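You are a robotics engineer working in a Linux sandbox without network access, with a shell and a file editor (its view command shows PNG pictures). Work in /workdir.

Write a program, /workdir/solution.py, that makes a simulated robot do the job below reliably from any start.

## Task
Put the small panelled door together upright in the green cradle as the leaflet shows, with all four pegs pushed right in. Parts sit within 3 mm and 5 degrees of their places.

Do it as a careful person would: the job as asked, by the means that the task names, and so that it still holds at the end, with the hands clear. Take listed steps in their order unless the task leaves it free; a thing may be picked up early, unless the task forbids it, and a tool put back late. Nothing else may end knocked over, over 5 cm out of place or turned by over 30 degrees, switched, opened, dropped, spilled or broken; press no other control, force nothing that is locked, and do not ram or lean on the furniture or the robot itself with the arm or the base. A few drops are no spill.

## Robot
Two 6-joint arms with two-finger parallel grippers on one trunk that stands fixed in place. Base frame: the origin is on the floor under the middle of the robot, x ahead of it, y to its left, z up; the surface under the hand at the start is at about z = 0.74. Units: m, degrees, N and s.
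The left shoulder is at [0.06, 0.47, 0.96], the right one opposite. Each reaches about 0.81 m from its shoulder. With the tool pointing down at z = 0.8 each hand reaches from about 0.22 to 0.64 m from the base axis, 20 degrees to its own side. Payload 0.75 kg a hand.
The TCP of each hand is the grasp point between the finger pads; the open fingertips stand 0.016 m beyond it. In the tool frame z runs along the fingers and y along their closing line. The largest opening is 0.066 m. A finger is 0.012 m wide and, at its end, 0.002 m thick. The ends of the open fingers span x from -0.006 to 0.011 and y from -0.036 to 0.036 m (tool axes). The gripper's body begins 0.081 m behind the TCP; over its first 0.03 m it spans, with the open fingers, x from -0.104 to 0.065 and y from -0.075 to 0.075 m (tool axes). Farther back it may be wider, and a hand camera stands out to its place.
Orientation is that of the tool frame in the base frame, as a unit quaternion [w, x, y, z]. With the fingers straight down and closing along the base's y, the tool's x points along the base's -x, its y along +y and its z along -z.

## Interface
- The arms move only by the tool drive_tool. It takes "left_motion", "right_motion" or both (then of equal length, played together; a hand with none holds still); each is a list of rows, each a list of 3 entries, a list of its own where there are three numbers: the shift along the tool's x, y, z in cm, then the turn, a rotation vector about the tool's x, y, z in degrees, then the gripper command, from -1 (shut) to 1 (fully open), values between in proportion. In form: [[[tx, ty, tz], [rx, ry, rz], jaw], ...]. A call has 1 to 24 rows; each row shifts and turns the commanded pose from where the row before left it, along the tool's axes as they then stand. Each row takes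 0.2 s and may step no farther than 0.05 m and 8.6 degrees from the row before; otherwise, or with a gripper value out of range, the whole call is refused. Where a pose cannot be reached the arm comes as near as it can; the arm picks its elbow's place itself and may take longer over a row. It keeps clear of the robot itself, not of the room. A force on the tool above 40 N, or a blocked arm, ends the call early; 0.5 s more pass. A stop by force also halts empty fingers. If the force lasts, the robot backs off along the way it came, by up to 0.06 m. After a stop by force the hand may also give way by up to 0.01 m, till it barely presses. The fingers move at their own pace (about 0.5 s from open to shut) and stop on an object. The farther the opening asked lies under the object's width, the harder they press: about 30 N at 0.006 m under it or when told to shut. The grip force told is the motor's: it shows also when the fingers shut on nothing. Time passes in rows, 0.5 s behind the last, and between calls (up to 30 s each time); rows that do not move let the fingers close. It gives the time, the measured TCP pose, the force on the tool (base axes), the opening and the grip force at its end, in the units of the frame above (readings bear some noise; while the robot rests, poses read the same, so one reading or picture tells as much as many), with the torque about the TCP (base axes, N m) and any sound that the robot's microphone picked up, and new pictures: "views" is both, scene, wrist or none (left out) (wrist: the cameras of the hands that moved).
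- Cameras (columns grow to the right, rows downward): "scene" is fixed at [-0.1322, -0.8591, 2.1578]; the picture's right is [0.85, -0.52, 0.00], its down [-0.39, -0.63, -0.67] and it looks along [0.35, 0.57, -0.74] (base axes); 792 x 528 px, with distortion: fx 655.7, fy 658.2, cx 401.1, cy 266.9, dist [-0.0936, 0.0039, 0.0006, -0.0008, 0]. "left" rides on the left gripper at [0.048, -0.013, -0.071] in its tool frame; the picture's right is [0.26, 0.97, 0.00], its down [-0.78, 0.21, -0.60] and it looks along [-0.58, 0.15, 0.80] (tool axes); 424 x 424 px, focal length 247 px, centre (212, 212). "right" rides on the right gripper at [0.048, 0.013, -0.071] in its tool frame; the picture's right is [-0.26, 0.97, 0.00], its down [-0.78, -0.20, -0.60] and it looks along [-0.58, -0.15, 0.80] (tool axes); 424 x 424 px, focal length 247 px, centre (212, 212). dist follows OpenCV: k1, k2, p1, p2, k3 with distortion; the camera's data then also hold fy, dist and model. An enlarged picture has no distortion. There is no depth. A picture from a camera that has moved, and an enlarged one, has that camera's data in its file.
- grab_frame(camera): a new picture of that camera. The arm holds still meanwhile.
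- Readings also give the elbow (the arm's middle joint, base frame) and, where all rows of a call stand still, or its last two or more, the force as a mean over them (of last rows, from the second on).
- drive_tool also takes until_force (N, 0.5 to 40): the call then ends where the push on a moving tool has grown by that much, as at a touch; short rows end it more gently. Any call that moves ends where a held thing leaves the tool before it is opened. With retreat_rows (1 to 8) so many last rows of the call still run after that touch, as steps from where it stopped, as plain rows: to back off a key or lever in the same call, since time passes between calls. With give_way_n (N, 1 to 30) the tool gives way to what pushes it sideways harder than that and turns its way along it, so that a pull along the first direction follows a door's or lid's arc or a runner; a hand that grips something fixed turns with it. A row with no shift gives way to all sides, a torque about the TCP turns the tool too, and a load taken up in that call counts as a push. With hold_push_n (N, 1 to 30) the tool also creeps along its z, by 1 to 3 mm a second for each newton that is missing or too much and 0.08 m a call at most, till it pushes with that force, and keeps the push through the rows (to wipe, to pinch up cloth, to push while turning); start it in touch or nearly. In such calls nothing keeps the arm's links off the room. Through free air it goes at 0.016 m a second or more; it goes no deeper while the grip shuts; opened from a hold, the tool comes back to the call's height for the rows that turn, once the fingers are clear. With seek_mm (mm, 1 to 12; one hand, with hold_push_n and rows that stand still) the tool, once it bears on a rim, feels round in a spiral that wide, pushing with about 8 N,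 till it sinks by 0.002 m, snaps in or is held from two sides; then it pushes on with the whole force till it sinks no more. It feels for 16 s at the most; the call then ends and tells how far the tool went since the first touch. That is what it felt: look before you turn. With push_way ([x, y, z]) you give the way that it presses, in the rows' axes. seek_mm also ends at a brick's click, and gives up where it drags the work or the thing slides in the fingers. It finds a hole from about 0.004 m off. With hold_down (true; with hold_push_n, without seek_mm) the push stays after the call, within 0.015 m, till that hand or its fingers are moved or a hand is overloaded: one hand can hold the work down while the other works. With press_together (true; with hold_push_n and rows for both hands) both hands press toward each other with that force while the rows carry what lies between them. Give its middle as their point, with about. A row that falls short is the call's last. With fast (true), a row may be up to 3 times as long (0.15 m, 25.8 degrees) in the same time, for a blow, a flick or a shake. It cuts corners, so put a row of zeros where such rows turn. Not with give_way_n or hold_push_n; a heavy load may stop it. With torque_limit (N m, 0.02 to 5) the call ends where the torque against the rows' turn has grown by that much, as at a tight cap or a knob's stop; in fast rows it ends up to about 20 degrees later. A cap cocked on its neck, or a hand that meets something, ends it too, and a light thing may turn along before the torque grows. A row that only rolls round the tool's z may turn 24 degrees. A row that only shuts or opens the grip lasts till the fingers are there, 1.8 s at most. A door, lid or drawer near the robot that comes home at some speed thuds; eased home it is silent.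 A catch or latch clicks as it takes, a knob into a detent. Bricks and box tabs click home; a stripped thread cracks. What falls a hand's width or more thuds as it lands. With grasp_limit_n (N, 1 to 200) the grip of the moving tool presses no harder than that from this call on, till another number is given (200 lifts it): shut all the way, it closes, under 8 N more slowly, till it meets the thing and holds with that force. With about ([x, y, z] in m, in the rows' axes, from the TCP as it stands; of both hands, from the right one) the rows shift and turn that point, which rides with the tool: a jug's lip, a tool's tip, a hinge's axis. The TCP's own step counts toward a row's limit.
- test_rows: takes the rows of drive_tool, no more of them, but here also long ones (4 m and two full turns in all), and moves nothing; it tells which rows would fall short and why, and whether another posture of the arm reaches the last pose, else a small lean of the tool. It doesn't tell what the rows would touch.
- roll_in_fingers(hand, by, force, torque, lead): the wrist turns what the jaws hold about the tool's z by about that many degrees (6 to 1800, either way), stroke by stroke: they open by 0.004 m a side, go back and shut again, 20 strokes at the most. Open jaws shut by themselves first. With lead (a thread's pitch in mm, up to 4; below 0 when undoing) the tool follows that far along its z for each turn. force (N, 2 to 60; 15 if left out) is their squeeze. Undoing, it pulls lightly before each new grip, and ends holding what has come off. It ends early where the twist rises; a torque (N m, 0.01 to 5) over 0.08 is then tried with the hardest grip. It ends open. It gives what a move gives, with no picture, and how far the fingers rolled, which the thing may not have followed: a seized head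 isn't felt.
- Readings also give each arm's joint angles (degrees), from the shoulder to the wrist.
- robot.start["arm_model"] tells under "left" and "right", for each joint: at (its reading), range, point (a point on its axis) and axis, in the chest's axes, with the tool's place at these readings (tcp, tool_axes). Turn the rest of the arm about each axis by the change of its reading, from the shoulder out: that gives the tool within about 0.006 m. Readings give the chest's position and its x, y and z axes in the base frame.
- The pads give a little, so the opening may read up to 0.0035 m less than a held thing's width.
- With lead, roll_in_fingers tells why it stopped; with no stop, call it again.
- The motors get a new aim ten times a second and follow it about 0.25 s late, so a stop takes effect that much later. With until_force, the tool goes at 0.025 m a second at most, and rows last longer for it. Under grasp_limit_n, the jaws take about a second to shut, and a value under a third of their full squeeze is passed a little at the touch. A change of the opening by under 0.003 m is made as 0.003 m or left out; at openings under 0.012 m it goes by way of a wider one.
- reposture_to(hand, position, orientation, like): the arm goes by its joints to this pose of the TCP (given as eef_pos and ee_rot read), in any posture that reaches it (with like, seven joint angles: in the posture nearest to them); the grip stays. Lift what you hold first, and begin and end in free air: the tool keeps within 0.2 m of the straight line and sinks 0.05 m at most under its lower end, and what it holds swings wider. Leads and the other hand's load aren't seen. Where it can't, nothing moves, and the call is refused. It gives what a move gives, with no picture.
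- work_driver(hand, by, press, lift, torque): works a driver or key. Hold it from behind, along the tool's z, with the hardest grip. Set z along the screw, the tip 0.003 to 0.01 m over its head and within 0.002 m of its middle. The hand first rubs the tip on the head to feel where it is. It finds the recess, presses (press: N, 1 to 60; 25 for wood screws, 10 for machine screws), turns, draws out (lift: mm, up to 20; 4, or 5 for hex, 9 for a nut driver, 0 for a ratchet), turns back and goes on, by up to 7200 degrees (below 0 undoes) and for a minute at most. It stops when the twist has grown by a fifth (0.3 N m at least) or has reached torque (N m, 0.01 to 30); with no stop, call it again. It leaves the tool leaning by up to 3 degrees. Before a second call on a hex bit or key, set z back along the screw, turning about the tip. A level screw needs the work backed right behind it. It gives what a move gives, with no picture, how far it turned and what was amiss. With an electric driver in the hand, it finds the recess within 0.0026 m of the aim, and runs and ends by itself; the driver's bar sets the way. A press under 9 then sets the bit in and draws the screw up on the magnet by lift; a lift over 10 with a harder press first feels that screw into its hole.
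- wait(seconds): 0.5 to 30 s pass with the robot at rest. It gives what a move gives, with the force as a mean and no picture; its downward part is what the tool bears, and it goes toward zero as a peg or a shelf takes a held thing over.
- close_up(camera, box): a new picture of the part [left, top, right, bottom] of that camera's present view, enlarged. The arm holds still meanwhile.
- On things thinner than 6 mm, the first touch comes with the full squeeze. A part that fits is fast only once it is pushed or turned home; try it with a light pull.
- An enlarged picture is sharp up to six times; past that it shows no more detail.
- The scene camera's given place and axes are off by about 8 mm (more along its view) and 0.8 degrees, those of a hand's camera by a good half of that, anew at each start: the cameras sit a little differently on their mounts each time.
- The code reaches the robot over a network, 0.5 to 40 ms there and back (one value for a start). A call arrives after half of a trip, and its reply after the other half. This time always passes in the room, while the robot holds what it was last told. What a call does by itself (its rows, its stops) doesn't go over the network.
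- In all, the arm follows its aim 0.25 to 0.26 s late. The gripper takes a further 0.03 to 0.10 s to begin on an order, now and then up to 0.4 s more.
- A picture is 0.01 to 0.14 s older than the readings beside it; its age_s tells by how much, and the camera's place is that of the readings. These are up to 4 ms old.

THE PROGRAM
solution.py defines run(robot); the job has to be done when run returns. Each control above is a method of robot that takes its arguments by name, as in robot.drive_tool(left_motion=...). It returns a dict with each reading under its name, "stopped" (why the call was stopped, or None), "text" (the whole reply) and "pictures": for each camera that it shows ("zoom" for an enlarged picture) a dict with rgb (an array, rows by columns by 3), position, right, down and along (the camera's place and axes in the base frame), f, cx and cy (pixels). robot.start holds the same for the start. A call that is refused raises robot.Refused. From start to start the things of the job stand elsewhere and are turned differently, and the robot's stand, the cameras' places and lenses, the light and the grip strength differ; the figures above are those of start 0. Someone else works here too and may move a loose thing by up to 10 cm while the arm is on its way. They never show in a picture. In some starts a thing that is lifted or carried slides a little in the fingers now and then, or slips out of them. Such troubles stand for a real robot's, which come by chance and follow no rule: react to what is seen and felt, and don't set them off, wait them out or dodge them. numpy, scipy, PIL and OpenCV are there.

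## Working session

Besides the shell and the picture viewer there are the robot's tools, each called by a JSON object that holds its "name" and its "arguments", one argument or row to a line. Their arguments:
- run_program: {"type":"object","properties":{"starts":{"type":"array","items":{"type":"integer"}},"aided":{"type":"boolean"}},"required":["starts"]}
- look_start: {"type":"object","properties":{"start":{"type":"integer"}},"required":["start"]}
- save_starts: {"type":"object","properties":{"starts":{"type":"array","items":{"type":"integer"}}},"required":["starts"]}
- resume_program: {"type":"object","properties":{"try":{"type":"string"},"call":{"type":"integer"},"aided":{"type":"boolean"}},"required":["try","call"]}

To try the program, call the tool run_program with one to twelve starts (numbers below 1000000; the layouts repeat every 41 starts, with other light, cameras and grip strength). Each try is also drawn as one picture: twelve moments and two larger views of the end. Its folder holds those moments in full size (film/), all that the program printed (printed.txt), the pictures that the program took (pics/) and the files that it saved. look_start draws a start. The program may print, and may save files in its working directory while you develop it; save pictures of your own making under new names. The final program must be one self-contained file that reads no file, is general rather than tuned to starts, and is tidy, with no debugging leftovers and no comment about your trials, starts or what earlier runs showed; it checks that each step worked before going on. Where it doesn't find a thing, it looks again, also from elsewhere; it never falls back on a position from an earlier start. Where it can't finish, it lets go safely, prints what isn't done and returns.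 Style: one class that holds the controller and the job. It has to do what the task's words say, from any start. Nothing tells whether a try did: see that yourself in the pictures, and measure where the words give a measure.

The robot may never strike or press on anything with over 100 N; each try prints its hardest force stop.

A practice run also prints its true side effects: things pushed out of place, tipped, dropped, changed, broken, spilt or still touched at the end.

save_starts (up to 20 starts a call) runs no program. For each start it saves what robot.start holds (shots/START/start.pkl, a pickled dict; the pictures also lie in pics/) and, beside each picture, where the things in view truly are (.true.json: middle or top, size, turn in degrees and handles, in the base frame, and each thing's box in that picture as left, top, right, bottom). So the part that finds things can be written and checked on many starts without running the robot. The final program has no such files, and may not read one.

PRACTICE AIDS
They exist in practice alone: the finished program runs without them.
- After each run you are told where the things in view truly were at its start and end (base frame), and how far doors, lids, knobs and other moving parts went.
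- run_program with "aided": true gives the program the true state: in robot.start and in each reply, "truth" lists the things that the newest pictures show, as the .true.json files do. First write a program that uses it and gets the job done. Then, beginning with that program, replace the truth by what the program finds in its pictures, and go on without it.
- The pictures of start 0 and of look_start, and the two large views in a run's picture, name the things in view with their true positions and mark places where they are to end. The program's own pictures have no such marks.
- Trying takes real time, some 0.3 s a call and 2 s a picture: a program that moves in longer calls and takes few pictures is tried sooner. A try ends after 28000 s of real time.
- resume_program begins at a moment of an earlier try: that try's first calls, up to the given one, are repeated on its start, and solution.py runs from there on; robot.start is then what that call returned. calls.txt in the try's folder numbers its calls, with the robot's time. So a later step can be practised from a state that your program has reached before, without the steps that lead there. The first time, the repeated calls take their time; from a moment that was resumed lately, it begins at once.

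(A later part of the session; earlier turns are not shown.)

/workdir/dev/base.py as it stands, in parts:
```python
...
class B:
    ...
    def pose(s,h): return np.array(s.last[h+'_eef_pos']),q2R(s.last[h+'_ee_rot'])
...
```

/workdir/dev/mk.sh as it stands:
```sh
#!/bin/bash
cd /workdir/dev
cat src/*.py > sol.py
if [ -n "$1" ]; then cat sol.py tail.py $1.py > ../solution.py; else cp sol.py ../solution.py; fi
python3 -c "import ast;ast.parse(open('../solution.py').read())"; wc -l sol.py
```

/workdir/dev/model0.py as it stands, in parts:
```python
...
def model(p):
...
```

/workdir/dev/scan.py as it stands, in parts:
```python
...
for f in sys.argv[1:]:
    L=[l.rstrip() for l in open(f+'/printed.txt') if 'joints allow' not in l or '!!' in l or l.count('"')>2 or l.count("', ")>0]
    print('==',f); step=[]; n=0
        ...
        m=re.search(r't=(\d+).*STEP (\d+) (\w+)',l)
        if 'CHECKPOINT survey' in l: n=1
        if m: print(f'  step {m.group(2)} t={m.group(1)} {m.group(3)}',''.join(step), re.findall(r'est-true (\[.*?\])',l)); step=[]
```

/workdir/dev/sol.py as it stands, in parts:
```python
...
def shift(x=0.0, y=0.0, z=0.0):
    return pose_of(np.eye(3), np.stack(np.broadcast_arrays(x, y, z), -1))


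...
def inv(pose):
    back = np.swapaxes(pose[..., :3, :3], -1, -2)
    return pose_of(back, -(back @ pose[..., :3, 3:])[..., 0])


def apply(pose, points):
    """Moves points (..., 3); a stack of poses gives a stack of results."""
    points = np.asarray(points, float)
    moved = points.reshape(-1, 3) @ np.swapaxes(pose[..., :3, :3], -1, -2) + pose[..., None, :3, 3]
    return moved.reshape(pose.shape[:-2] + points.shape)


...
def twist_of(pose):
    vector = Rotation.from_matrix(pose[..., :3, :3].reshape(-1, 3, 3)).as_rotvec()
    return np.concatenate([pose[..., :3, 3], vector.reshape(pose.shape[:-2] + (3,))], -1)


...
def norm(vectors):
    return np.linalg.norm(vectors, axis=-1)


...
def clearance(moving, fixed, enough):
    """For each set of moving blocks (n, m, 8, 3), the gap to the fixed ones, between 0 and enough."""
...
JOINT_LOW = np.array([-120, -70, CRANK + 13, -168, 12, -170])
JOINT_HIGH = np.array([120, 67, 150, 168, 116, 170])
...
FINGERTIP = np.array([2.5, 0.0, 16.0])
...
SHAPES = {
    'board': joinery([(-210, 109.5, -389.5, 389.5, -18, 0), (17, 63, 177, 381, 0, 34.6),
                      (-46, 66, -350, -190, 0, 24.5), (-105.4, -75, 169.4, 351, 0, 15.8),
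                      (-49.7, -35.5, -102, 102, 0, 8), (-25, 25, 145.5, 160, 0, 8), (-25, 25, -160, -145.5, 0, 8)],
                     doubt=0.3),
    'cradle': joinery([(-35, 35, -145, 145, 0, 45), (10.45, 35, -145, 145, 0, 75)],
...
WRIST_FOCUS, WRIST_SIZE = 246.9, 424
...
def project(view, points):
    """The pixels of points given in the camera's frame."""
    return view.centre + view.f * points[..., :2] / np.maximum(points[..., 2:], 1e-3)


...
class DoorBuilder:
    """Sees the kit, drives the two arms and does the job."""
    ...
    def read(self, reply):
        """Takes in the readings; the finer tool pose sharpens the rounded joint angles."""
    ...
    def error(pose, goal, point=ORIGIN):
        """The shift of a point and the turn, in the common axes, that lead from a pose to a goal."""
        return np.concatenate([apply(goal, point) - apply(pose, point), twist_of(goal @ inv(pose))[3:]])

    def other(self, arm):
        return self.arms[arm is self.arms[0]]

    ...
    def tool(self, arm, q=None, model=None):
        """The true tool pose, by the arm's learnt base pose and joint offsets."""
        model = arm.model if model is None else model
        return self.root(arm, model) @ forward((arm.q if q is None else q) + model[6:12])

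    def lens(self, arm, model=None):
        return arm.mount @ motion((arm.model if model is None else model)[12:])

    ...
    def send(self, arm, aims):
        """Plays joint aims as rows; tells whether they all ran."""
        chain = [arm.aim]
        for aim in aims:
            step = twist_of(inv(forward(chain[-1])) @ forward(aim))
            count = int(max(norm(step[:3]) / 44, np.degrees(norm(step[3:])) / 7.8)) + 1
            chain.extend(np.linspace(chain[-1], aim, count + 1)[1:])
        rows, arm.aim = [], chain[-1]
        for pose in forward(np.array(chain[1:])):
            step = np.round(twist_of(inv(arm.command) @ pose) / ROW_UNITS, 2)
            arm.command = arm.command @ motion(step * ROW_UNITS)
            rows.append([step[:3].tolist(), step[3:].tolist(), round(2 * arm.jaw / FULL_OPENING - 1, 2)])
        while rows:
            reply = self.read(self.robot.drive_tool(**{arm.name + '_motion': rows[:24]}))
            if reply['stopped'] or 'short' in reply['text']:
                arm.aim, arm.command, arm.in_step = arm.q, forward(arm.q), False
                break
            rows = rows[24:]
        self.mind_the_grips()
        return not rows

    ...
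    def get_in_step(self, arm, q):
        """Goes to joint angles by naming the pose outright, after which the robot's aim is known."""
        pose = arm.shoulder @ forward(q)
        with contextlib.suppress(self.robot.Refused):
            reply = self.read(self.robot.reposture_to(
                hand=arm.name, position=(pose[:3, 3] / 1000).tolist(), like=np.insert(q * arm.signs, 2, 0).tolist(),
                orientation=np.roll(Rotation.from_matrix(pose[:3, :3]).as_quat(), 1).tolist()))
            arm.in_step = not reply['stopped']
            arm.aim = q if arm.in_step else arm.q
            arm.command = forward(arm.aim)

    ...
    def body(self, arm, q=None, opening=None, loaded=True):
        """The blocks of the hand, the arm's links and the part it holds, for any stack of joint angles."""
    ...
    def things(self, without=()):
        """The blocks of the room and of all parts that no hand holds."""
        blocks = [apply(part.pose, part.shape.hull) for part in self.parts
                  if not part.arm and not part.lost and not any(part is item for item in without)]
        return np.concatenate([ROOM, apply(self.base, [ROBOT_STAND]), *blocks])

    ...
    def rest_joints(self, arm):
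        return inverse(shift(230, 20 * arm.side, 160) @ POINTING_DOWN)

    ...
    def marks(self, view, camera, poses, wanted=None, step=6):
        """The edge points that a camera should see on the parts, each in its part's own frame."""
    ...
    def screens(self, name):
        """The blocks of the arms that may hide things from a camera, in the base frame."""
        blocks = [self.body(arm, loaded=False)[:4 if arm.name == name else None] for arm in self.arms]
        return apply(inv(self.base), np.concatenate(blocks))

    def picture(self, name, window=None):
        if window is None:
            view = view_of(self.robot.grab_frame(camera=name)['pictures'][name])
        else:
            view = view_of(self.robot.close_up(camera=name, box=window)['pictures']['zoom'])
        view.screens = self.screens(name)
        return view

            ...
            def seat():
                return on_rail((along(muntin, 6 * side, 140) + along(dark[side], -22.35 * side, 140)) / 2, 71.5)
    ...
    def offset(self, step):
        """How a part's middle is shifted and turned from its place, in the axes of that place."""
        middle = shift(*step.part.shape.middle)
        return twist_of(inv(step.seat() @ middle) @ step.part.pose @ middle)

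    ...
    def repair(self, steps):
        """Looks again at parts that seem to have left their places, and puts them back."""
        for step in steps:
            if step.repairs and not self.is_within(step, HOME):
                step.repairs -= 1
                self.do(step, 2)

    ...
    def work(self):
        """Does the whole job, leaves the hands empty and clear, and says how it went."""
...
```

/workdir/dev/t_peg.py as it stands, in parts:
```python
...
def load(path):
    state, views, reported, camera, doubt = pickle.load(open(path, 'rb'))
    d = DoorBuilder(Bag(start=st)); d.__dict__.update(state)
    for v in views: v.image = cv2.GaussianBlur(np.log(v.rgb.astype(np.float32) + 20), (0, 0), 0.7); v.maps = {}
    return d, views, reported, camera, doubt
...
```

```bash
cd /workdir/dev; cat > tail.py <<'EOF'


# ================= development harness =================
import pickle, time, os, sys
from PIL import Image
np.set_printoptions(precision=2, suppress=True, linewidth=220)
DEG = np.array([1, 1, 1, 57.296, 57.296, 57.296])


class Spy:
    def __init__(s, robot):
        s.robot = robot; s.start = robot.start; s.Refused = robot.Refused; s.n = 0; s.pics = 0; s.last = robot.start; s.truth = robot.start.get('truth'); s.log = []
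    def __getattr__(s, name):
        f = getattr(s.robot, name)
        def call(**kw):
            try: r = f(**kw)
            except s.Refused as e:
                print('  !! REFUSED', s.n, name, e); raise
            s.n += 1
            if 't' in r: s.last = r
            if r.get('truth'): s.truth = r['truth']
            if r.get('stopped') or 'short' in r['text']: print('  !!', s.n, name, r.get('stopped'), [l for l in r['text'].split('\n') if not l.startswith(('left_', 'right_', 'chest', 't:'))])
            elif name in ('drive_tool', 'reposture_to', 'wait'):
                extra = [l for l in r['text'].split('\n') if l.strip() and not l.startswith(('left_', 'right_', 'chest', 't:')) and 'joints allow' not in l]
                if extra: print('  ..', s.n, name, extra)
            return r
        return call


def overlay(d, view, scale=2):
    camera = view.camera
    im = cv2.resize(view.rgb, None, fx=scale, fy=scale, interpolation=cv2.INTER_CUBIC)
    poses = d.poses(); m = DoorBuilder.marks(d, view, camera, poses, None, 5)
    if len(m.owner):
        uv = (project(view, apply(inv(camera), m.places)) + .5) * scale - .5
        for u in uv: cv2.circle(im, tuple((u * 16).round().astype(int).tolist()), 12, (0, 255, 255), -1, cv2.LINE_AA, 4)
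    if camera[:3, 1][2] > 0: im = im[::-1, ::-1]
    return im


def slim(views):
    return [Bag(**{**{k: x for k, x in v.__dict__.items() if k != 'image'}, 'maps': {}}) for v in views]


class Dev(DoorBuilder):
    verbose = 1
    keep = False
    last_fit = None
    def __init__(s, robot):
        super().__init__(Spy(robot)); s.t0 = time.time(); s.moves = []; s.nfit = 0; s.done = 0
    def say(s, *a): print(f'[{s.robot.n} t={s.robot.last.get("t", 0):.0f} r={time.time() - s.t0:.0f}]', *a, flush=True)
    def state(s):
        st = {k: v for k, v in s.__dict__.items() if k not in ('robot', 't0', 'moves', 'last_fit', 'all_steps')}
        return st
    def dump(s, path, *extra):
        held = [a.views for a in s.arms]
        for a in s.arms: a.views = []
        pickle.dump((s.robot.n, s.state(), *extra), open(path, 'wb'))
        for a, v in zip(s.arms, held): a.views = v
    def checkpoint(s, name):
        s.keep_time(); s.dump(f'ck_{name}.pk'); s.say('CHECKPOINT', name)
    def restore(s, path):
        s.robot.n, st = pickle.load(open(path, 'rb'))[:2]; s.__dict__.update(st)
        for p in s.parts: p.shape = SHAPES[p.kind]
        s.read(s.robot.start)
        return s.steps([s.parts[k] for k in s.order])
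    def keep_time(s): s.read(s.robot.wait(seconds=0.5))
    def steps(s, panels):
        fresh = not hasattr(s, 'order')
        s.order = [p.number for p in panels]; s.all_steps = super().steps(panels)
        if fresh:
            s.say('panels', s.order)
            for arm in s.arms: s.say('model', arm.model * np.r_[DEG, np.ones(6), DEG])
            s.checkpoint('survey')
        return s.all_steps
    def route(s, arm, goal, margin, count):
        t = time.process_time(); r = super().route(arm, goal, margin, count)
        if time.process_time() - t > 5: s.say(f'slow route {time.process_time() - t:.1f}s', arm.name, margin, None if r is None else len(r))
        return r
    def fit(s, views, camera, doubt):
        if s.keep and not s.nfit: s.dump(f'fit{s.robot.n:04d}.pk', slim(views), camera, doubt)
        s.nfit += 1
        s.last_fit = r = super().fit(views, camera, doubt)
        return r
    def adopt(s, views, r):
        s.last_fit = r; super().adopt(views, r)
    def slide_of(s, part, views):
        r = super().slide_of(part, views)
        if r: s.say('SLIDE', part.kind, r)
        return r
    def turn_round(s, part, views, margin):
        r = super().turn_round(part, views, margin)
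        if r: s.say('TURNED ROUND', part.kind)
        return r
    def look(s, arm, spots=(), field=70, focus=()):
        f = focus[0] if focus else None; was = f and f.pose; t = time.process_time(); camera = s.tool(arm) @ s.lens(arm); s.nfit = 0
        ok = super().look(arm, spots, field, focus); r = s.last_fit
        if r.quality:
            mid = f and f.shape.middle
            if s.verbose: s.say('look', arm.name, ok, f'q={r.quality:.2f} n={s.nfit} dt={time.process_time() - t:.1f} cam', twist_of(inv(camera) @ r.poses[-1]) * DEG, 'weak', {f'{p.kind}{i}': round(float(p.support), 2) for i, p in enumerate(s.parts) if p.support is not None and p.support < 0.55},
                                *(['\n        focus', f.support and round(f.support, 2), s.error(was, f.pose, mid) * DEG, 'sd', np.sqrt(np.diag(s.spread[f.slots, f.slots])) * DEG] if f else []))
        else: s.say('look blind')
        Image.fromarray(np.hstack([overlay(s, v) for v in arm.views])).save(f'L{s.robot.n:04d}.jpg', quality=88)
        return ok
    def note(s, tag, arm, pose, lead):
        s.say('   ', tag, s.error(pose, arm.part.pose, np.array(lead, float)) * DEG, 'F', np.array(s.robot.last[arm.name + '_force']), 'w', round(arm.opening, 1))
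    def plan(s, step, whim):
        t = time.process_time(); p = super().plan(step, whim)
        s.say('plan', step.name, 'engaged' if step.engaged else '', f'cost {p.cost:.1f} lift {getattr(p, "lift", None)} dt={time.process_time() - t:.1f}', [(a.name, float(w), apply(g, FINGERTIP).round(), g[:3, 2]) for a, g, w in p.holds], twist_of(p.meeting) * DEG if hasattr(p, 'meeting') else None)
        return p
    def move(s, arm, *a, **k):
        ok = super().move(arm, *a, **k)
        if not ok: s.say('MOVE FAILED', arm.name, a, arm.q)
        return ok
    def take(s, arm, part, grip, width):
        super().take(arm, part, grip, width)
        s.say('take', arm.name, part.kind, 'support', part.support, 'opening', arm.opening, twist_of(shift(*-FINGERTIP) @ arm.grip @ grip @ shift(*FINGERTIP)) * DEG)
    def find(s, part, seat):
        s.say('FIND', part.kind, s.truth(part)); super().find(part, seat); s.say('FOUND', s.truth(part), part.pose[:3, 3])
    def attempt(s, step, number):
        try: super().attempt(step, number)
        except Setback as e:
            s.say('SETBACK', step.name, number, e, '| offset', s.offset(step) * DEG); raise
    def do(s, step, attempts):
        ok = super().do(step, attempts); k = [x is step for x in s.all_steps].index(True)
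        s.say('STEP', k, ok, 'offset', s.offset(step) * DEG, s.truth(step.part))
        if not ok or k >= s.done: s.checkpoint(f'{k}' if ok else f'fail{s.robot.n}')
        s.done = max(s.done, k + ok)
        if not ok and s.give_up: raise SystemExit
        return ok
    give_up = True
    def truth(s, part=None):
        """compares centres of parts with the truth, relative to the board"""
        T = s.robot.truth or []
        for t in T + (s.robot.start.get('truth') or []):
            if 'kit board' in t['name'] and not hasattr(s, 'origin'): s.origin = np.array(t['centre']) * 1000 + [50, 0, 0]; s.origin[2] = 759
        out = []
        for p in ([part] if part else s.parts[1:]):
            c = apply(p.pose, p.shape.middle)
            cand = [t for t in T if p.kind in t['name'] and 'board' not in t['name']]
            if not cand or not hasattr(s, 'origin'): continue
            t = min(cand, key=lambda t: norm(np.array(t['centre']) * 1000 - s.origin - c)); tc = np.array(t['centre']) * 1000 - s.origin
            out.append(f"{p.kind} true {tc} yaw {t['yaw']} tilt {t['tilt']} est-true {c - tc} rot {(twist_of(p.pose) * DEG)[3:]}")
        return '\n      '.join(out)
EOF
cat > x7.py <<'EOF'

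def run(robot):
    d = Dev(robot)
    with contextlib.suppress(SystemExit):
        d.work()
    d.picture('scene')
    d.keep_time()
EOF
cat > x5.py <<'EOF'

def run(robot):
    d = Dev(robot); steps = d.restore(CK)
    with contextlib.suppress(SystemExit):
        for k in range(FIRST, LAST + 1):
            d.repair(steps[:k])
            d.do(steps[k], 5)
    d.keep_time()
EOF
cat > t_mock.py <<'EOF'
import sys
exec(open('/workdir/dev/sol.py').read()); exec(open('/workdir/dev/tail.py').read())
st = pickle.load(open('/workdir/shots/0/start.pkl', 'rb'))
class Mock(DoorBuilder):
    verbose = 0
    def __init__(s, cx, cy, seed):
        super().__init__(Bag(start=st)); s.base = inv(shift(cx, cy, 759)); s.t = 0; s.random = np.random.default_rng(seed); s.pics = 0; s.calls = 0; s.info = ''
        for a in s.arms:
            a.slack = a.slack * 0; a.model[6:12] = s.random.normal(0, 2, 6); a.q = a.aim = s.rest_joints(a); a.in_step = True; a.sightings = [0] * 7
    def learn_slack(s, *a): pass
    def send(s, arm, aims, **o):
        aims = np.array(aims); s.t += 0.5 + 0.2 * len(aims); s.calls += 1
        fixed = np.concatenate([s.things(), s.body(s.other(arm))])
        g = clearance(s.body(arm, aims, loaded=False)[:, 2:], fixed, 3).min()
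        where = ' '.join(sys._getframe(k).f_code.co_name for k in (2, 3, 4))
        if g < 1: print('      TOUCH', arm.name, round(g, 1), where)
        room = np.minimum(aims - JOINT_LOW, JOINT_HIGH - aims).min(0)
        if room.min() < -0.5: print('      LIMIT', arm.name, room, where)
        arm.aim = arm.q = aims[-1]
        arm.opening = arm.jaw or arm.width - 0.7
        if arm.part: arm.part.pose = s.tool(arm) @ arm.grip
        return True
    def turn_round(s, *a): return False
    def look(s, arm, spots=(), field=70, focus=()):
        spots = np.reshape(spots, (-1, 3)); s.pics += 1 + len(spots)
        view = Bag(f=WRIST_FOCUS, centre=np.array([212., 212]), size=np.array([424, 424]), screens=s.screens(arm.name))
        m = s.marks(view, s.tool(arm) @ s.lens(arm), s.poses()); n = np.bincount(m.owner, minlength=15)
        for p in s.parts: p.support = 1.0 if n[p.number] >= (3 if len(spots) else 10) else None
        if focus and focus[0].support is None: print('      UNSEEN', arm.name, focus[0].kind, n[focus[0].number], sys._getframe(1).f_code.co_name)
        return True
    def viewpoint(s, *a, **k):
        q = super().viewpoint(*a, **k)
        if q is None: print('      NO VIEWPOINT', a[0].name, a[1:4])
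        return q
    def move(s, arm, *a, **k):
        t = time.time(); ok = super().move(arm, *a, **k)
        if not ok or time.time() - t > 5: print('      MOVE', ok, arm.name, f'{time.time() - t:.1f}s', sys._getframe(1).f_code.co_name)
        return ok
    def plan(s, step, whim):
        t = time.time(); p = super().plan(step, whim); twin = np.eye(4) if p.twin is None else p.twin
        s.info = f'cost {p.cost:.1f} lift {getattr(p, "lift", None)} dt={time.time() - t:.1f} ' + ' '.join(f'{a.name} {w} {apply(twin @ g, FINGERTIP).round()} {(step.seat() @ twin @ g)[:3, 2]}' for a, g, w in p.holds)
        return p
if __name__ == '__main__':
    for arg in sys.argv[1:]:
        cx, cy, seed = map(int, arg.split(','))
        d = Mock(cx, cy, seed); print('LAYOUT', arg)
        for k, step in enumerate(d.steps([d.parts[k] for k in (7, 10, 8, 9)])):
            t, t0 = time.time(), d.t; ok = d.do(step, 2)
            print(f'  {k} {step.part.kind} {"ok" if ok else "FAILED"} sim {d.t - t0:.0f} cpu {time.time() - t:.0f}', d.info, flush=True)
            if not ok:
                for a in d.arms: a.part = None; a.q = a.aim = d.rest_joints(a)
                step.part.arm = None; step.part.pose = step.seat(); step.part.fitted = True
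        print('  total', d.t, d.calls, d.pics)
EOF
./mk.sh; (timeout 550 python3 t_mock.py 520,20,1 570,70,1 > m1.txt 2>&1 &) ; timeout 550 python3 t_mock.py 520,120,1 470,70,1 > m2.txt 2>&1; sleep 20; cat m1.txt m2.txt
```

```text
1957 sol.py
LAYOUT 520,20,1
  0 bottom rail ok sim 40 cpu 2 cost 5.2 lift 21 dt=1.4 left 20 [ 0. 15. 24.] [ 0.   -0.5  -0.87]
  1 stile ok sim 96 cpu 4 cost 9.1 lift 0 dt=2.7 left 35.8 [ -3.   0. 155.] [-0.13  0.   -0.99] right 35.8 [ 3.  0. 55.] [ 0.87 -0.   -0.5 ]
  2 stile ok sim 59 cpu 1 cost 3.5 lift 0 dt=0.5 left 20.0 [ 0.  0. 75.] [ 0.   -0.71 -0.71]
      UNSEEN right peg 1 sees
  3 peg ok sim 64 cpu 3 cost 10.0 lift 0 dt=1.1 left 14 [ 0.  0. 25.] [ 0.79 -0.23 -0.56]
      UNSEEN right peg 0 sees
  4 peg ok sim 61 cpu 3 cost 9.2 lift 0 dt=1.4 left 14 [-2.  1. 25.] [ 0.79  0.23 -0.56]
  5 muntin ok sim 64 cpu 2 cost 3.3 lift 0 dt=0.7 left 30 [-3.  0. 45.] [ 0.61  0.   -0.79]
  6 panel ok sim 77 cpu 3 cost 5.3 lift 0 dt=1.0 right 44.7 [  1.   0. 126.] [ 0.97  0.   -0.26]
  7 panel ok sim 118 cpu 7 cost 12.7 lift 0 dt=3.4 right 6.5 [  0. -10.  45.] [ 0.    0.97 -0.26] left 44.7 [  0.   0. 126.] [ 0.92  0.   -0.38]
  8 panel ok sim 77 cpu 5 cost 7.8 lift 31 dt=3.1 right 44.7 [  5.   0. 126.] [ 0.92  0.   -0.38]
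  9 panel ok sim 71 cpu 5 cost 8.4 lift 31 dt=3.2 right 44.7 [  1.   0. 126.] [1. 0. 0.]
  10 top rail ok sim 72 cpu 2 cost 4.4 lift 0 dt=0.4 left 20 [ 0. 30.  9.] [ 0.   -0.61 -0.79]
  11 peg ok sim 52 cpu 3 cost 8.5 lift 0 dt=2.0 left 14 [ 0. -0. 22.] [ 0.97 -0.24 -0.1 ]
      UNSEEN right peg 0 sees
  12 peg ok sim 54 cpu 3 cost 7.7 lift 0 dt=2.2 left 14 [ 0.  0. 22.] [ 1. -0. -0.]
  total 905.7999999999998 300 190
LAYOUT 570,70,1
  0 bottom rail ok sim 42 cpu 2 cost 5.8 lift 21 dt=1.0 left 20 [ 0. 15. 24.] [ 0.   -0.61 -0.79]
  1 stile ok sim 98 cpu 3 cost 9.2 lift 0 dt=2.2 left 35.8 [ -3.   0. 155.] [-0.5   0.   -0.87] right 35.8 [ 3.  0. 55.] [ 0.79 -0.   -0.61]
  2 stile ok sim 65 cpu 2 cost 3.5 lift 0 dt=0.7 left 20.0 [ 0.  0. 75.] [ 0.   -0.71 -0.71]
      UNSEEN right peg 1 sees
  3 peg ok sim 65 cpu 3 cost 9.6 lift 0 dt=1.6 left 14 [-2. -1. 25.] [ 0.79 -0.23 -0.56]
      UNSEEN right peg 1 sees
  4 peg ok sim 56 cpu 3 cost 9.3 lift 0 dt=1.2 left 14 [-2.  1. 24.] [ 0.79  0.23 -0.56]
  5 muntin ok sim 65 cpu 2 cost 3.3 lift 0 dt=0.6 left 30 [-3.  0. 45.] [ 0.61  0.   -0.79]
  6 panel ok sim 75 cpu 3 cost 5.7 lift 0 dt=0.8 right 44.7 [  1.   0. 126.] [ 0.99  0.   -0.13]
  7 panel ok sim 112 cpu 9 cost 13.8 lift 0 dt=2.8 right 6.5 [  0. -10.  65.] [ 0.    0.97 -0.26] left 44.7 [  0.   0. 126.] [ 0.92  0.   -0.38]
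  8 panel ok sim 115 cpu 6 cost 14.3 lift 31 dt=4.6 right 44.7 [-3.  0. 45.] [-0.87  0.   -0.5 ] left 44.7 [  3.  -0. 126.] [ 0.97 -0.   -0.26]
  9 panel ok sim 116 cpu 7 cost 13.9 lift 31 dt=5.3 right 44.7 [-3.  0. 45.] [-0.79  0.   -0.61] left 44.7 [  3.  -0. 126.] [ 0.79 -0.   -0.61]
  10 top rail ok sim 71 cpu 4 cost 8.1 lift 0 dt=2.7 left 20 [ 0. 15. 27.] [ 0.   -0.79 -0.61]
  11 peg ok sim 54 cpu 3 cost 8.0 lift 0 dt=2.2 left 14 [-0. -0. 22.] [ 0.99 -0.12 -0.05]
      UNSEEN right peg 0 sees
  12 peg ok sim 56 cpu 3 cost 7.7 lift 0 dt=2.0 left 14 [ 0.  0. 22.] [ 1. -0. -0.]
  total 992.9999999999992 322 194
LAYOUT 520,120,1
  0 bottom rail ok sim 43 cpu 3 cost 4.4 lift 21 dt=1.5 left 20 [ 0.  0. 24.] [ 0.   -0.13 -0.99]
  1 stile ok sim 101 cpu 4 cost 9.1 lift 0 dt=2.5 left 35.8 [ -3.   0. 155.] [-0.5   0.   -0.87] right 35.8 [ 3.  0. 55.] [ 0.79 -0.   -0.61]
  2 stile ok sim 63 cpu 2 cost 3.5 lift 0 dt=0.5 left 20.0 [ 0.  0. 75.] [ 0.   -0.71 -0.71]
      UNSEEN right peg 1 sees
  3 peg ok sim 65 cpu 3 cost 9.2 lift 0 dt=1.1 left 14 [-2. -0. 24.] [ 0.87 -0.   -0.5 ]
      UNSEEN right peg 0 sees
  4 peg ok sim 56 cpu 2 cost 9.3 lift 0 dt=0.8 left 14 [-2.  1. 24.] [ 0.79  0.23 -0.56]
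  5 muntin ok sim 67 cpu 2 cost 3.2 lift 0 dt=0.8 left 30 [-3.  0. 85.] [ 0.38  0.   -0.92]
  6 panel ok sim 67 cpu 6 cost 7.5 lift 0 dt=4.0 right 44.7 [ -1.   0. 126.] [1. 0. 0.]
  7 panel ok sim 134 cpu 11 cost 12.4 lift 0 dt=3.1 right 6.5 [  0. -10.  65.] [ 0.    0.97 -0.26] left 44.7 [  0.   0. 126.] [ 0.92  0.   -0.38]
  8 panel ok sim 108 cpu 9 cost 13.8 lift 31 dt=7.2 right 44.7 [-3.  0. 45.] [-0.87  0.   -0.5 ] left 44.7 [  3.  -0. 126.] [ 0.79 -0.   -0.61]
  9 panel ok sim 113 cpu 9 cost 13.8 lift 31 dt=7.1 right 44.7 [-3.  0. 73.] [-0.92  0.   -0.38] left 44.7 [  1.  -0. 126.] [ 0.5  -0.   -0.87]
  10 top rail ok sim 76 cpu 2 cost 2.3 lift 0 dt=0.5 left 20 [0. 0. 9.] [-0.   -0.5  -0.87]
      UNSEEN right peg 2 sees
  11 peg ok sim 57 cpu 3 cost 7.7 lift 0 dt=1.8 left 14 [ 0.  0. 22.] [ 1. -0. -0.]
      UNSEEN right peg 1 sees
  12 peg ok sim 59 cpu 3 cost 7.9 lift 0 dt=1.8 left 14 [-0. -0. 22.] [ 1. -0. -0.]
  total 1009.4999999999991 323 194
LAYOUT 470,70,1
  0 bottom rail ok sim 42 cpu 3 cost 4.3 lift 21 dt=1.5 left 20 [ 0.  0. 24.] [ 0.   -0.13 -0.99]
  1 stile ok sim 104 cpu 4 cost 8.9 lift 0 dt=2.7 left 35.8 [ -3.   0. 155.] [-0.13  0.   -0.99] right 35.8 [ 3.  0. 55.] [ 0.87 -0.   -0.5 ]
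  2 stile ok sim 62 cpu 2 cost 3.6 lift 0 dt=0.6 left 20.0 [ 0.  8. 95.] [ 0.   -0.79 -0.61]
      UNSEEN right peg 1 sees
  3 peg ok sim 67 cpu 3 cost 9.2 lift 0 dt=1.7 left 14 [-2.  0. 24.] [ 0.87 -0.   -0.5 ]
      UNSEEN right peg 1 sees
  4 peg ok sim 58 cpu 3 cost 9.2 lift 0 dt=1.5 left 14 [-2.  1. 24.] [ 0.79  0.23 -0.56]
  5 muntin ok sim 57 cpu 2 cost 3.3 lift 0 dt=0.9 left 30 [-3.  0. 85.] [ 0.38  0.   -0.92]
  6 panel ok sim 70 cpu 3 cost 5.3 lift 0 dt=1.1 right 44.7 [  1.   0. 126.] [ 0.97  0.   -0.26]
  7 panel ok sim 120 cpu 11 cost 12.3 lift 0 dt=3.7 right 6.5 [  0. -10.  65.] [ 0.    0.97 -0.26] left 44.7 [  0.   0. 126.] [ 0.92  0.   -0.38]
  8 panel ok sim 73 cpu 5 cost 7.9 lift 31 dt=3.8 right 44.7 [  3.   0. 126.] [ 0.97  0.   -0.26]
  9 panel ok sim 111 cpu 8 cost 13.9 lift 31 dt=6.6 right 44.7 [-3.  0. 73.] [-0.92  0.   -0.38] left 44.7 [  1.  -0. 126.] [ 0.61 -0.   -0.79]
  10 top rail ok sim 65 cpu 2 cost 2.2 lift 0 dt=0.5 left 20 [0. 0. 9.] [ 0.   -0.38 -0.92]
  11 peg ok sim 54 cpu 3 cost 7.7 lift 0 dt=2.2 left 14 [ 0.  0. 22.] [ 1. -0. -0.]
      UNSEEN right peg 0 sees
  12 peg ok sim 57 cpu 3 cost 7.8 lift 0 dt=1.8 left 14 [ 0.  0. 22.] [1. 0. 0.]
  total 938.8999999999995 309 192
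```

```bash
cd /workdir/dev; ./mk.sh x7
```

```text
1957 sol.py
```

{"name": "run_program", "arguments": {
  "starts": [3,6,14],
  "aided": true
}}

```text
start 3: the program ran to its end; ended at 266 s after 106 calls; force stops 0; side effects: none; picture: runs/026_start3/film.png
truly, at the start (base frame, m): wide bottom rail middle [0.42, 0.02, 0.781], turned -90.0 degrees; narrow top rail middle [0.355, 0.02, 0.777], turned -90.0 degrees; oak stile middle [0.56, 0.37, 0.864], turned -90.0 degrees; oak stile middle [0.56, 0.295, 0.864], turned -90.0 degrees; oak muntin middle [0.56, 0.225, 0.832], turned -90.0 degrees; walnut panel middle [0.49, -0.205, 0.833], turned -90.0 degrees; maple panel middle [0.49, -0.295, 0.833], turned -90.0 degrees; maple panel middle [0.57, -0.205, 0.833], turned -90.0 degrees; walnut panel middle [0.57, -0.295, 0.833], turned -90.0 degrees; walnut peg middle [0.43, 0.355, 0.775], turned -90.0 degrees; walnut peg middle [0.43, 0.305, 0.775], turned -90.0 degrees; walnut peg middle [0.43, 0.255, 0.775], turned -90.0 degrees; walnut peg middle [0.43, 0.205, 0.775], turned -90.0 degrees; door cradle middle [0.52, 0.02, 0.797], turned -90.0 degrees; panelled door kit board middle [0.47, 0.02, 0.767], turned -90.0 degrees
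truly, at the end (base frame, m): wide bottom rail middle [0.518, 0.02, 0.825], turned -90.0 degrees; narrow top rail middle [0.355, 0.02, 0.777], turned -90.0 degrees; oak stile middle [0.56, 0.37, 0.864], turned -90.0 degrees; oak stile middle [0.56, 0.295, 0.864], turned -90.0 degrees; oak muntin middle [0.56, 0.225, 0.832], turned -90.0 degrees; walnut panel middle [0.49, -0.205, 0.833], turned -90.0 degrees; maple panel middle [0.49, -0.295, 0.833], turned -90.0 degrees; maple panel middle [0.57, -0.205, 0.833], turned -90.0 degrees; walnut panel middle [0.57, -0.295, 0.833], turned -90.0 degrees; walnut peg middle [0.43, 0.355, 0.775], turned -90.0 degrees; walnut peg middle [0.43, 0.305, 0.775], turned -90.0 degrees; walnut peg middle [0.43, 0.255, 0.775], turned -90.0 degrees; walnut peg middle [0.43, 0.205, 0.775], turned -90.0 degrees; door cradle middle [0.52, 0.02, 0.797], turned -90.0 degrees; panelled door kit board middle [0.47, 0.02, 0.767], turned -90.0 degrees; panelled door leaflet middle [0.788, 0.031, 0.873], turned -96.0 degrees
  cost 5.9 lift 21 dt=1.1 [('left', 20.0, array([-1., -9., 26.]), array([-0.  , -0.45, -0.89]))] None
[74 t=208 r=209] look right True q=0.88 n=1 dt=2.8 cam [ 0.54  0.46  0.25  0.04 -0.02 -0.11] weak {} 
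        focus 0.82 [ 0.29  3.08  1.15  1.83  0.52 -0.16] sd [0.32 0.21 0.19 0.11 0.24 0.21]
[78 t=215 r=220] look right True q=0.87 n=1 dt=1.9 cam [ 0.32 -0.04  0.07  0.09 -0.03 -0.08] weak {} 
        focus 0.83 [-0.4  -0.07  0.7   0.17 -0.21  0.41] sd [0.13 0.15 0.08 0.03 0.16 0.05]
[83 t=222 r=231] look right True q=0.89 n=1 dt=1.9 cam [ 0.17 -0.12 -0.01  0.03  0.   -0.05] weak {} 
        focus 0.9 [-0.04 -0.03 -0.29 -0.01 -0.04 -0.05] sd [0.11 0.13 0.07 0.02 0.13 0.03]
[83 t=222 r=231]     aimed [-0.38  0.09  0.4  -0.07 -0.12 -0.32] F [-5.7  4.5 -1.5] w 19.4
[88 t=229 r=242] look right True q=0.77 n=3 dt=4.3 cam [ 0.05  0.27  0.27 -0.02 -0.02 -0.03] weak {} 
        focus 0.61 [ 0.4   0.56  6.31 -0.51 13.38 -1.06] sd [0.21 0.2  0.06 0.03 0.24 0.05]
[88 t=229 r=242] SETBACK bottom rail 1 the bottom rail did not settle in its place | offset [ 0.59  0.55  6.31 -0.5  13.38 -0.99]
bottom rail: the bottom rail did not settle in its place
[94 t=242 r=256] look left True q=0.91 n=3 dt=4.1 cam [ 0.33  0.01  0.1  -0.05 -0.06 -0.02] weak {} 
        focus 0.93 [-2.43 -0.06  1.34  0.59 -0.32  0.9 ] sd [0.15 0.19 0.1  0.03 0.11 0.05]
[94 t=242 r=258] SETBACK bottom rail 2 no hand can get a grip on the bottom rail | offset [-1.89  0.48  7.65 -0.02 13.06 -0.03]
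bottom rail: no hand can get a grip on the bottom rail
[99 t=254 r=269] look left True q=0.93 n=1 dt=1.9 cam [ 0.16  0.27  0.39  0.03 -0.02  0.02] weak {} 
        focus 0.92 [ 0.07 -0.21 -0.06 -0.    0.05 -0.01] sd [0.08 0.08 0.06 0.03 0.06 0.03]
[99 t=254 r=271] SETBACK bottom rail 3 no hand can get a grip on the bottom rail | offset [-1.82  0.3   7.59 -0.02 13.11 -0.03]
bottom rail: no hand can get a grip on the bottom rail
[103 t=260 r=279] look left True q=0.96 n=1 dt=1.8 cam [ 0.44 -0.01  0.39  0.   -0.05  0.05] weak {} 
        focus 0.96 [ 0.02  0.01  0.    0.01 -0.    0.  ] sd [0.06 0.07 0.06 0.02 0.05 0.02]
[103 t=260 r=281] SETBACK bottom rail 4 no hand can get a grip on the bottom rail | offset [-1.82  0.3   7.59 -0.01 13.11 -0.02]
bottom rail: no hand can get a grip on the bottom rail
[103 t=260 r=281] STEP 0 False offset [-1.82  0.3   7.59 -0.01 13.11 -0.02] bottom rail true [-2.  0. 66.] yaw -90.0 tilt 77 est-true [ 0.19  0.16 -0.41] rot [-0.01 13.11 -0.03]
[104 t=265 r=285] CHECKPOINT fail103

start 6: the program ran to its end; ended at 1970 s after 853 calls; force stops 0; side effects: none; picture: runs/026_start6/film.png
truly, at the start (base frame, m): wide bottom rail middle [0.42, 0.02, 0.781], turned -90.0 degrees; narrow top rail middle [0.355, 0.02, 0.777], turned -90.0 degrees; oak stile middle [0.56, 0.37, 0.864], turned -90.0 degrees; oak stile middle [0.56, 0.295, 0.864], turned -90.0 degrees; oak muntin middle [0.56, 0.225, 0.832], turned -90.0 degrees; walnut panel middle [0.49, -0.205, 0.833], turned -90.0 degrees; maple panel middle [0.49, -0.295, 0.833], turned -90.0 degrees; maple panel middle [0.57, -0.205, 0.833], turned -90.0 degrees; walnut panel middle [0.57, -0.295, 0.833], turned -90.0 degrees; walnut peg middle [0.43,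 0.355, 0.775], turned -90.0 degrees; walnut peg middle [0.43, 0.305, 0.775], turned -90.0 degrees; walnut peg middle [0.43, 0.255, 0.775], turned -90.0 degrees; walnut peg middle [0.43, 0.205, 0.775], turned -90.0 degrees; door cradle middle [0.52, 0.02, 0.797], turned -90.0 degrees; panelled door kit board middle [0.47, 0.02, 0.767], turned -90.0 degrees
truly, at the end (base frame, m): wide bottom rail middle [0.52, 0.019, 0.817], turned -90.0 degrees; narrow top rail middle [0.52, 0.019, 0.987], turned -90.0 degrees; oak stile middle [0.521, -0.088, 0.9], turned 90.0 degrees; oak stile middle [0.52, 0.126, 0.9], turned -90.0 degrees; oak muntin middle [0.521, 0.018, 0.904], turned -90.0 degrees; walnut panel middle [0.521, -0.056, 0.904], turned -90.0 degrees; maple panel middle [0.521, -0.011, 0.904], turned -90.0 degrees; maple panel middle [0.52, 0.047, 0.904], turned -90.0 degrees; walnut panel middle [0.52, 0.094, 0.904], turned -90.0 degrees; walnut peg middle [0.43, 0.355, 0.775], turned -90.0 degrees; walnut peg middle [0.43, 0.305, 0.775], turned -90.0 degrees; walnut peg middle [0.513, 0.125, 0.817], turned -106.0 degrees; walnut peg middle [0.513, -0.089, 0.817], turned -87.0 degrees; door cradle middle [0.521, 0.019, 0.797], turned -90.0 degrees; panelled door kit board middle [0.47, 0.02, 0.767], turned -90.0 degrees; panelled door leaflet middle [0.792, 0.042, 0.873], turned -102.0 degrees
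t True q=0.85 n=2 dt=3.3 cam [-0.2  -0.18 -0.32  0.03  0.03 -0.06] weak {'stile4': 0.48} 
        focus 0.72 [ 0.37  0.2   0.53  0.13 -2.58 -0.66] sd [0.23 0.3  0.16 0.34 0.35 0.02]
[815 t=1883 r=2456] plan left lower peg engaged cost 8.2 lift 0 dt=0.8 [('left', 14.0, array([-2.,  0., 24.]), array([-0.5 ,  0.  , -0.87]))] None
[822 t=1907 r=2477] look left True q=0.83 n=1 dt=1.4 cam [ 0.43  0.51 -0.17  0.04 -0.02 -0.05] weak {} 
        focus 0.77 [ 0.53 -0.66 -0.36  0.01 -0.16 -0.09] sd [0.16 0.16 0.1  0.27 0.31 0.02]
[826 t=1919 r=2486] take left peg support 0.7694145758569966 opening 12.6 [-0.15 -0.    0.44 -0.    0.07 -0.  ]
[832 t=1930 r=2515] look right True q=0.91 n=1 dt=1.3 cam [ 0.27  0.01  0.01 -0.02  0.06 -0.03] weak {} 
        focus 0.86 [ 0.86  0.07  0.73 -0.05  0.64 -0.18] sd [0.4  0.46 0.27 0.68 0.7  0.65]
[834 t=1936 r=2527]     lowered [-0.71 -0.17  0.35 -0.44 -0.41 -0.17] F [-1.7  0.1  0.3] w 12.6
[836 t=1936 r=2530] look right True q=0.90 n=1 dt=1.6 cam [ 0.17 -0.03  0.24  0.01  0.07  0.  ] weak {} 
        focus None [ 0.02 -0.07 -0.02 -0.    0.06 -0.04] sd [0.4  0.47 0.29 0.68 0.69 0.65]
[840 t=1944 r=2541] look right True q=0.89 n=1 dt=1.8 cam [0.15 0.03 0.12 0.01 0.06 0.02] weak {} 
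        focus 0.73 [-0.6  -0.43 -0.33 -0.   -2.88 -2.6 ] sd [0.44 0.62 0.25 0.35 0.41 0.01]
[840 t=1944 r=2542] STEP 4 True offset [-0.32 -0.43  0.61 -2.63 -2.83 -0.05] peg true [ -7. 105.  58.] yaw -106.0 tilt 93 est-true [-0.22 -0.27 -0.48] rot [ -1.78 -92.72  -2.14]
[846 t=1954 r=2558] SLIDE panel 8.5
[846 t=1954 r=2559] look left True q=0.91 n=3 dt=5.0 cam [-0.04  0.06 -0.05 -0.03 -0.03  0.11] weak {} 
        focus 0.86 [ 0.16 -0.86  8.85 -0.41  0.47 -0.3 ] sd [0.4  0.72 0.64 0.43 0.3  0.45]
[846 t=1954 r=2561] SETBACK left dark panel 0 no hand can get a grip on the panel | offset [-0.63 -2.7  10.53  2.15  0.75  1.93]
left dark panel: no hand can get a grip on the panel
[850 t=1964 r=2576] look left True q=0.92 n=1 dt=2.4 cam [-0.19 -0.15 -0.15 -0.07  0.03  0.07] weak {} 
        focus 1.0 [ 0.1  -0.03  0.14 -0.05  0.14 -0.14] sd [0.37 0.68 0.6  0.4  0.27 0.41]
[850 t=1964 r=2578] SETBACK left dark panel 1 no hand can get a grip on the panel | offset [-0.49 -2.74 10.67  2.11  0.89  1.82]
left dark panel: no hand can get a grip on the panel
[850 t=1964 r=2578] STEP 7 False offset [-0.49 -2.74 10.67  2.11  0.89  1.82] panel true [  0.  74. 145.] yaw -90.0 tilt 90 est-true [-0.57 -2.79 10.12] rot [2.11 0.89 2.1 ]
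[851 t=1969 r=2582] CHECKPOINT fail850

start 14: the program ran to its end; ended at 1559 s after 617 calls; force stops 0; side effects: pd panel1 is still touched; picture: runs/026_start14/film.png
truly, at the start (base frame, m): wide bottom rail middle [0.37, 0.02, 0.781], turned -90.0 degrees; narrow top rail middle [0.305, 0.02, 0.777], turned -90.0 degrees; oak stile middle [0.51, 0.37, 0.864], turned -90.0 degrees; oak stile middle [0.51, 0.295, 0.864], turned -90.0 degrees; oak muntin middle [0.51, 0.225, 0.832], turned -90.0 degrees; walnut panel middle [0.44, -0.205, 0.833], turned -90.0 degrees; maple panel middle [0.44, -0.295, 0.833], turned -90.0 degrees; maple panel middle [0.52, -0.205, 0.833], turned -90.0 degrees; walnut panel middle [0.52, -0.295, 0.833], turned -90.0 degrees; walnut peg middle [0.38, 0.355, 0.775], turned -90.0 degrees; walnut peg middle [0.38, 0.305, 0.775], turned -90.0 degrees; walnut peg middle [0.38, 0.255, 0.775], turned -90.0 degrees; walnut peg middle [0.38, 0.205, 0.775], turned -90.0 degrees; door cradle middle [0.47, 0.02, 0.797], turned -90.0 degrees; panelled door kit board middle [0.42, 0.02, 0.767], turned -90.0 degrees; panelled door leaflet middle [0.721, 0.023, 0.873], turned -86.0 degrees
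truly, at the end (base frame, m): wide bottom rail middle [0.471, 0.02, 0.817], turned -90.0 degrees; narrow top rail middle [0.305, 0.02, 0.777], turned -90.0 degrees; oak stile middle [0.471, -0.087, 0.9], turned 90.0 degrees; oak stile middle [0.471, 0.127, 0.9], turned -90.0 degrees; oak muntin middle [0.471, 0.027, 0.904], turned -87.0 degrees; walnut panel middle [0.471, -0.056, 0.904], turned -91.0 degrees; maple panel middle [0.442, -0.013, 1.053], turned -91.0 degrees; maple panel middle [0.52, -0.205, 0.833], turned -90.0 degrees; walnut panel middle [0.471, 0.095, 0.904], turned -90.0 degrees; walnut peg middle [0.38, 0.355, 0.775], turned -90.0 degrees; walnut peg middle [0.38, 0.305, 0.775], turned -90.0 degrees; walnut peg middle [0.464, 0.127, 0.817], turned 95.0 degrees; walnut peg middle [0.463, -0.087, 0.817], turned 93.0 degrees; door cradle middle [0.471, 0.02, 0.797], turned -90.0 degrees; panelled door kit board middle [0.42, 0.02, 0.767], turned -90.0 degrees; panelled door leaflet middle [0.721, 0.023, 0.873], turned -86.0 degrees
3  -1.27  0.01 -0.62] sd [0.2  0.51 0.37 0.24 0.09 0.4 ]
[588 t=1449 r=1699]     hover [ 3.51  8.99 25.72  2.58 -1.34 -0.35] F [-1.2 -0.9 10.3] w 6.2
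[589 t=1454 r=1706]     press [ 5.8  10.95 25.22  2.93 -1.87 -0.15] F [-1.3 -1.2 17.5] w 6.2
[590 t=1458 r=1714]     sweep [ 6.12 11.59 24.56  3.01 -2.22  0.32] F [-0.8 -1.3 16.8] w 6.2
[591 t=1463 r=1722]     sweep [ 4.36 11.28 23.58  2.72 -1.88  0.19] F [-2.8 -2.7 14.9] w 6.2
[592 t=1468 r=1730]     sweep [ 4.1  12.22 22.3   2.86 -1.67 -0.38] F [-2.6 -3.2 15.7] w 6.2
[596 t=1475 r=1749] look right True q=0.87 n=3 dt=5.3 cam [ 0.13  0.05  0.25  0.02 -0.07  0.01] weak {'stile5': 0.43} 
        focus 0.86 [  0.54   3.8  -11.39  -3.16   2.17   1.46] sd [0.31 7.81 1.46 3.28 0.13 0.52]
[598 t=1475 r=1766] look left True q=0.93 n=3 dt=6.9 cam [-0.08  0.38 -0.18 -0.01 -0.07  0.  ] weak {} 
        focus 0.99 [-0.22 -5.88 -9.67  3.47 -0.18  0.18] sd [1.93 2.72 1.45 1.4  0.92 1.47]
[602 t=1496 r=1787]     hover [ 0.52  1.71  1.48  0.11 -0.15  0.26] F [4.2 4.  3.8] w 5.9
[603 t=1498 r=1791]     press [ 1.38  1.18  1.68  0.24 -0.54 -0.04] F [5.9 7.  3.7] w 6.2
[604 t=1502 r=1798]     sweep [ 0.05  0.06  2.1  -0.03 -0.81  0.49] F [3.9 2.9 1.4] w 5.9
[605 t=1507 r=1805]     sweep [ 0.39  0.41  4.11  0.04 -0.87  0.51] F [1.9 2.8 0.5] w 6.2
[606 t=1512 r=1813]     sweep [-1.64  0.35  2.19 -0.03 -0.66  0.98] F [-5.  -4.9 -2.2] w 5.9
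[614 t=1543 r=1862] SETBACK right light panel 2 the panel does not go into its joint | offset [-28.73  -5.68 159.47   2.4   -2.11  -0.81]
right light panel: the panel does not go into its joint
[614 t=1543 r=1868] plan right light panel  cost 41.0 lift None dt=6.7 [('right', 6.5, array([ -1.,   5., 111.]), array([ 0.06,  0.43, -0.9 ]))] None
[614 t=1543 r=1869] SETBACK right light panel 3 there is no room to put the panel down | offset [-28.73  -5.68 159.47   2.4   -2.11  -0.81]
right light panel: there is no room to put the panel down
[614 t=1543 r=1875] plan right light panel  cost 41.0 lift None dt=6.6 [('right', 6.5, array([ -2.,   4., 110.]), array([ 0.04,  0.41, -0.91]))] None
[614 t=1543 r=1876] SETBACK right light panel 4 there is no room to put the panel down | offset [-28.73  -5.68 159.47   2.4   -2.11  -0.81]
right light panel: there is no room to put the panel down
[614 t=1543 r=1876] STEP 8 False offset [-28.73  -5.68 159.47   2.4   -2.11  -0.81] panel true [-28. -32. 293.] yaw -91.0 tilt 95 est-true [ 0.79 -1.78 10.92] rot [ 2.4  -2.11 -0.76]
[615 t=1558 r=1889] CHECKPOINT fail614
```

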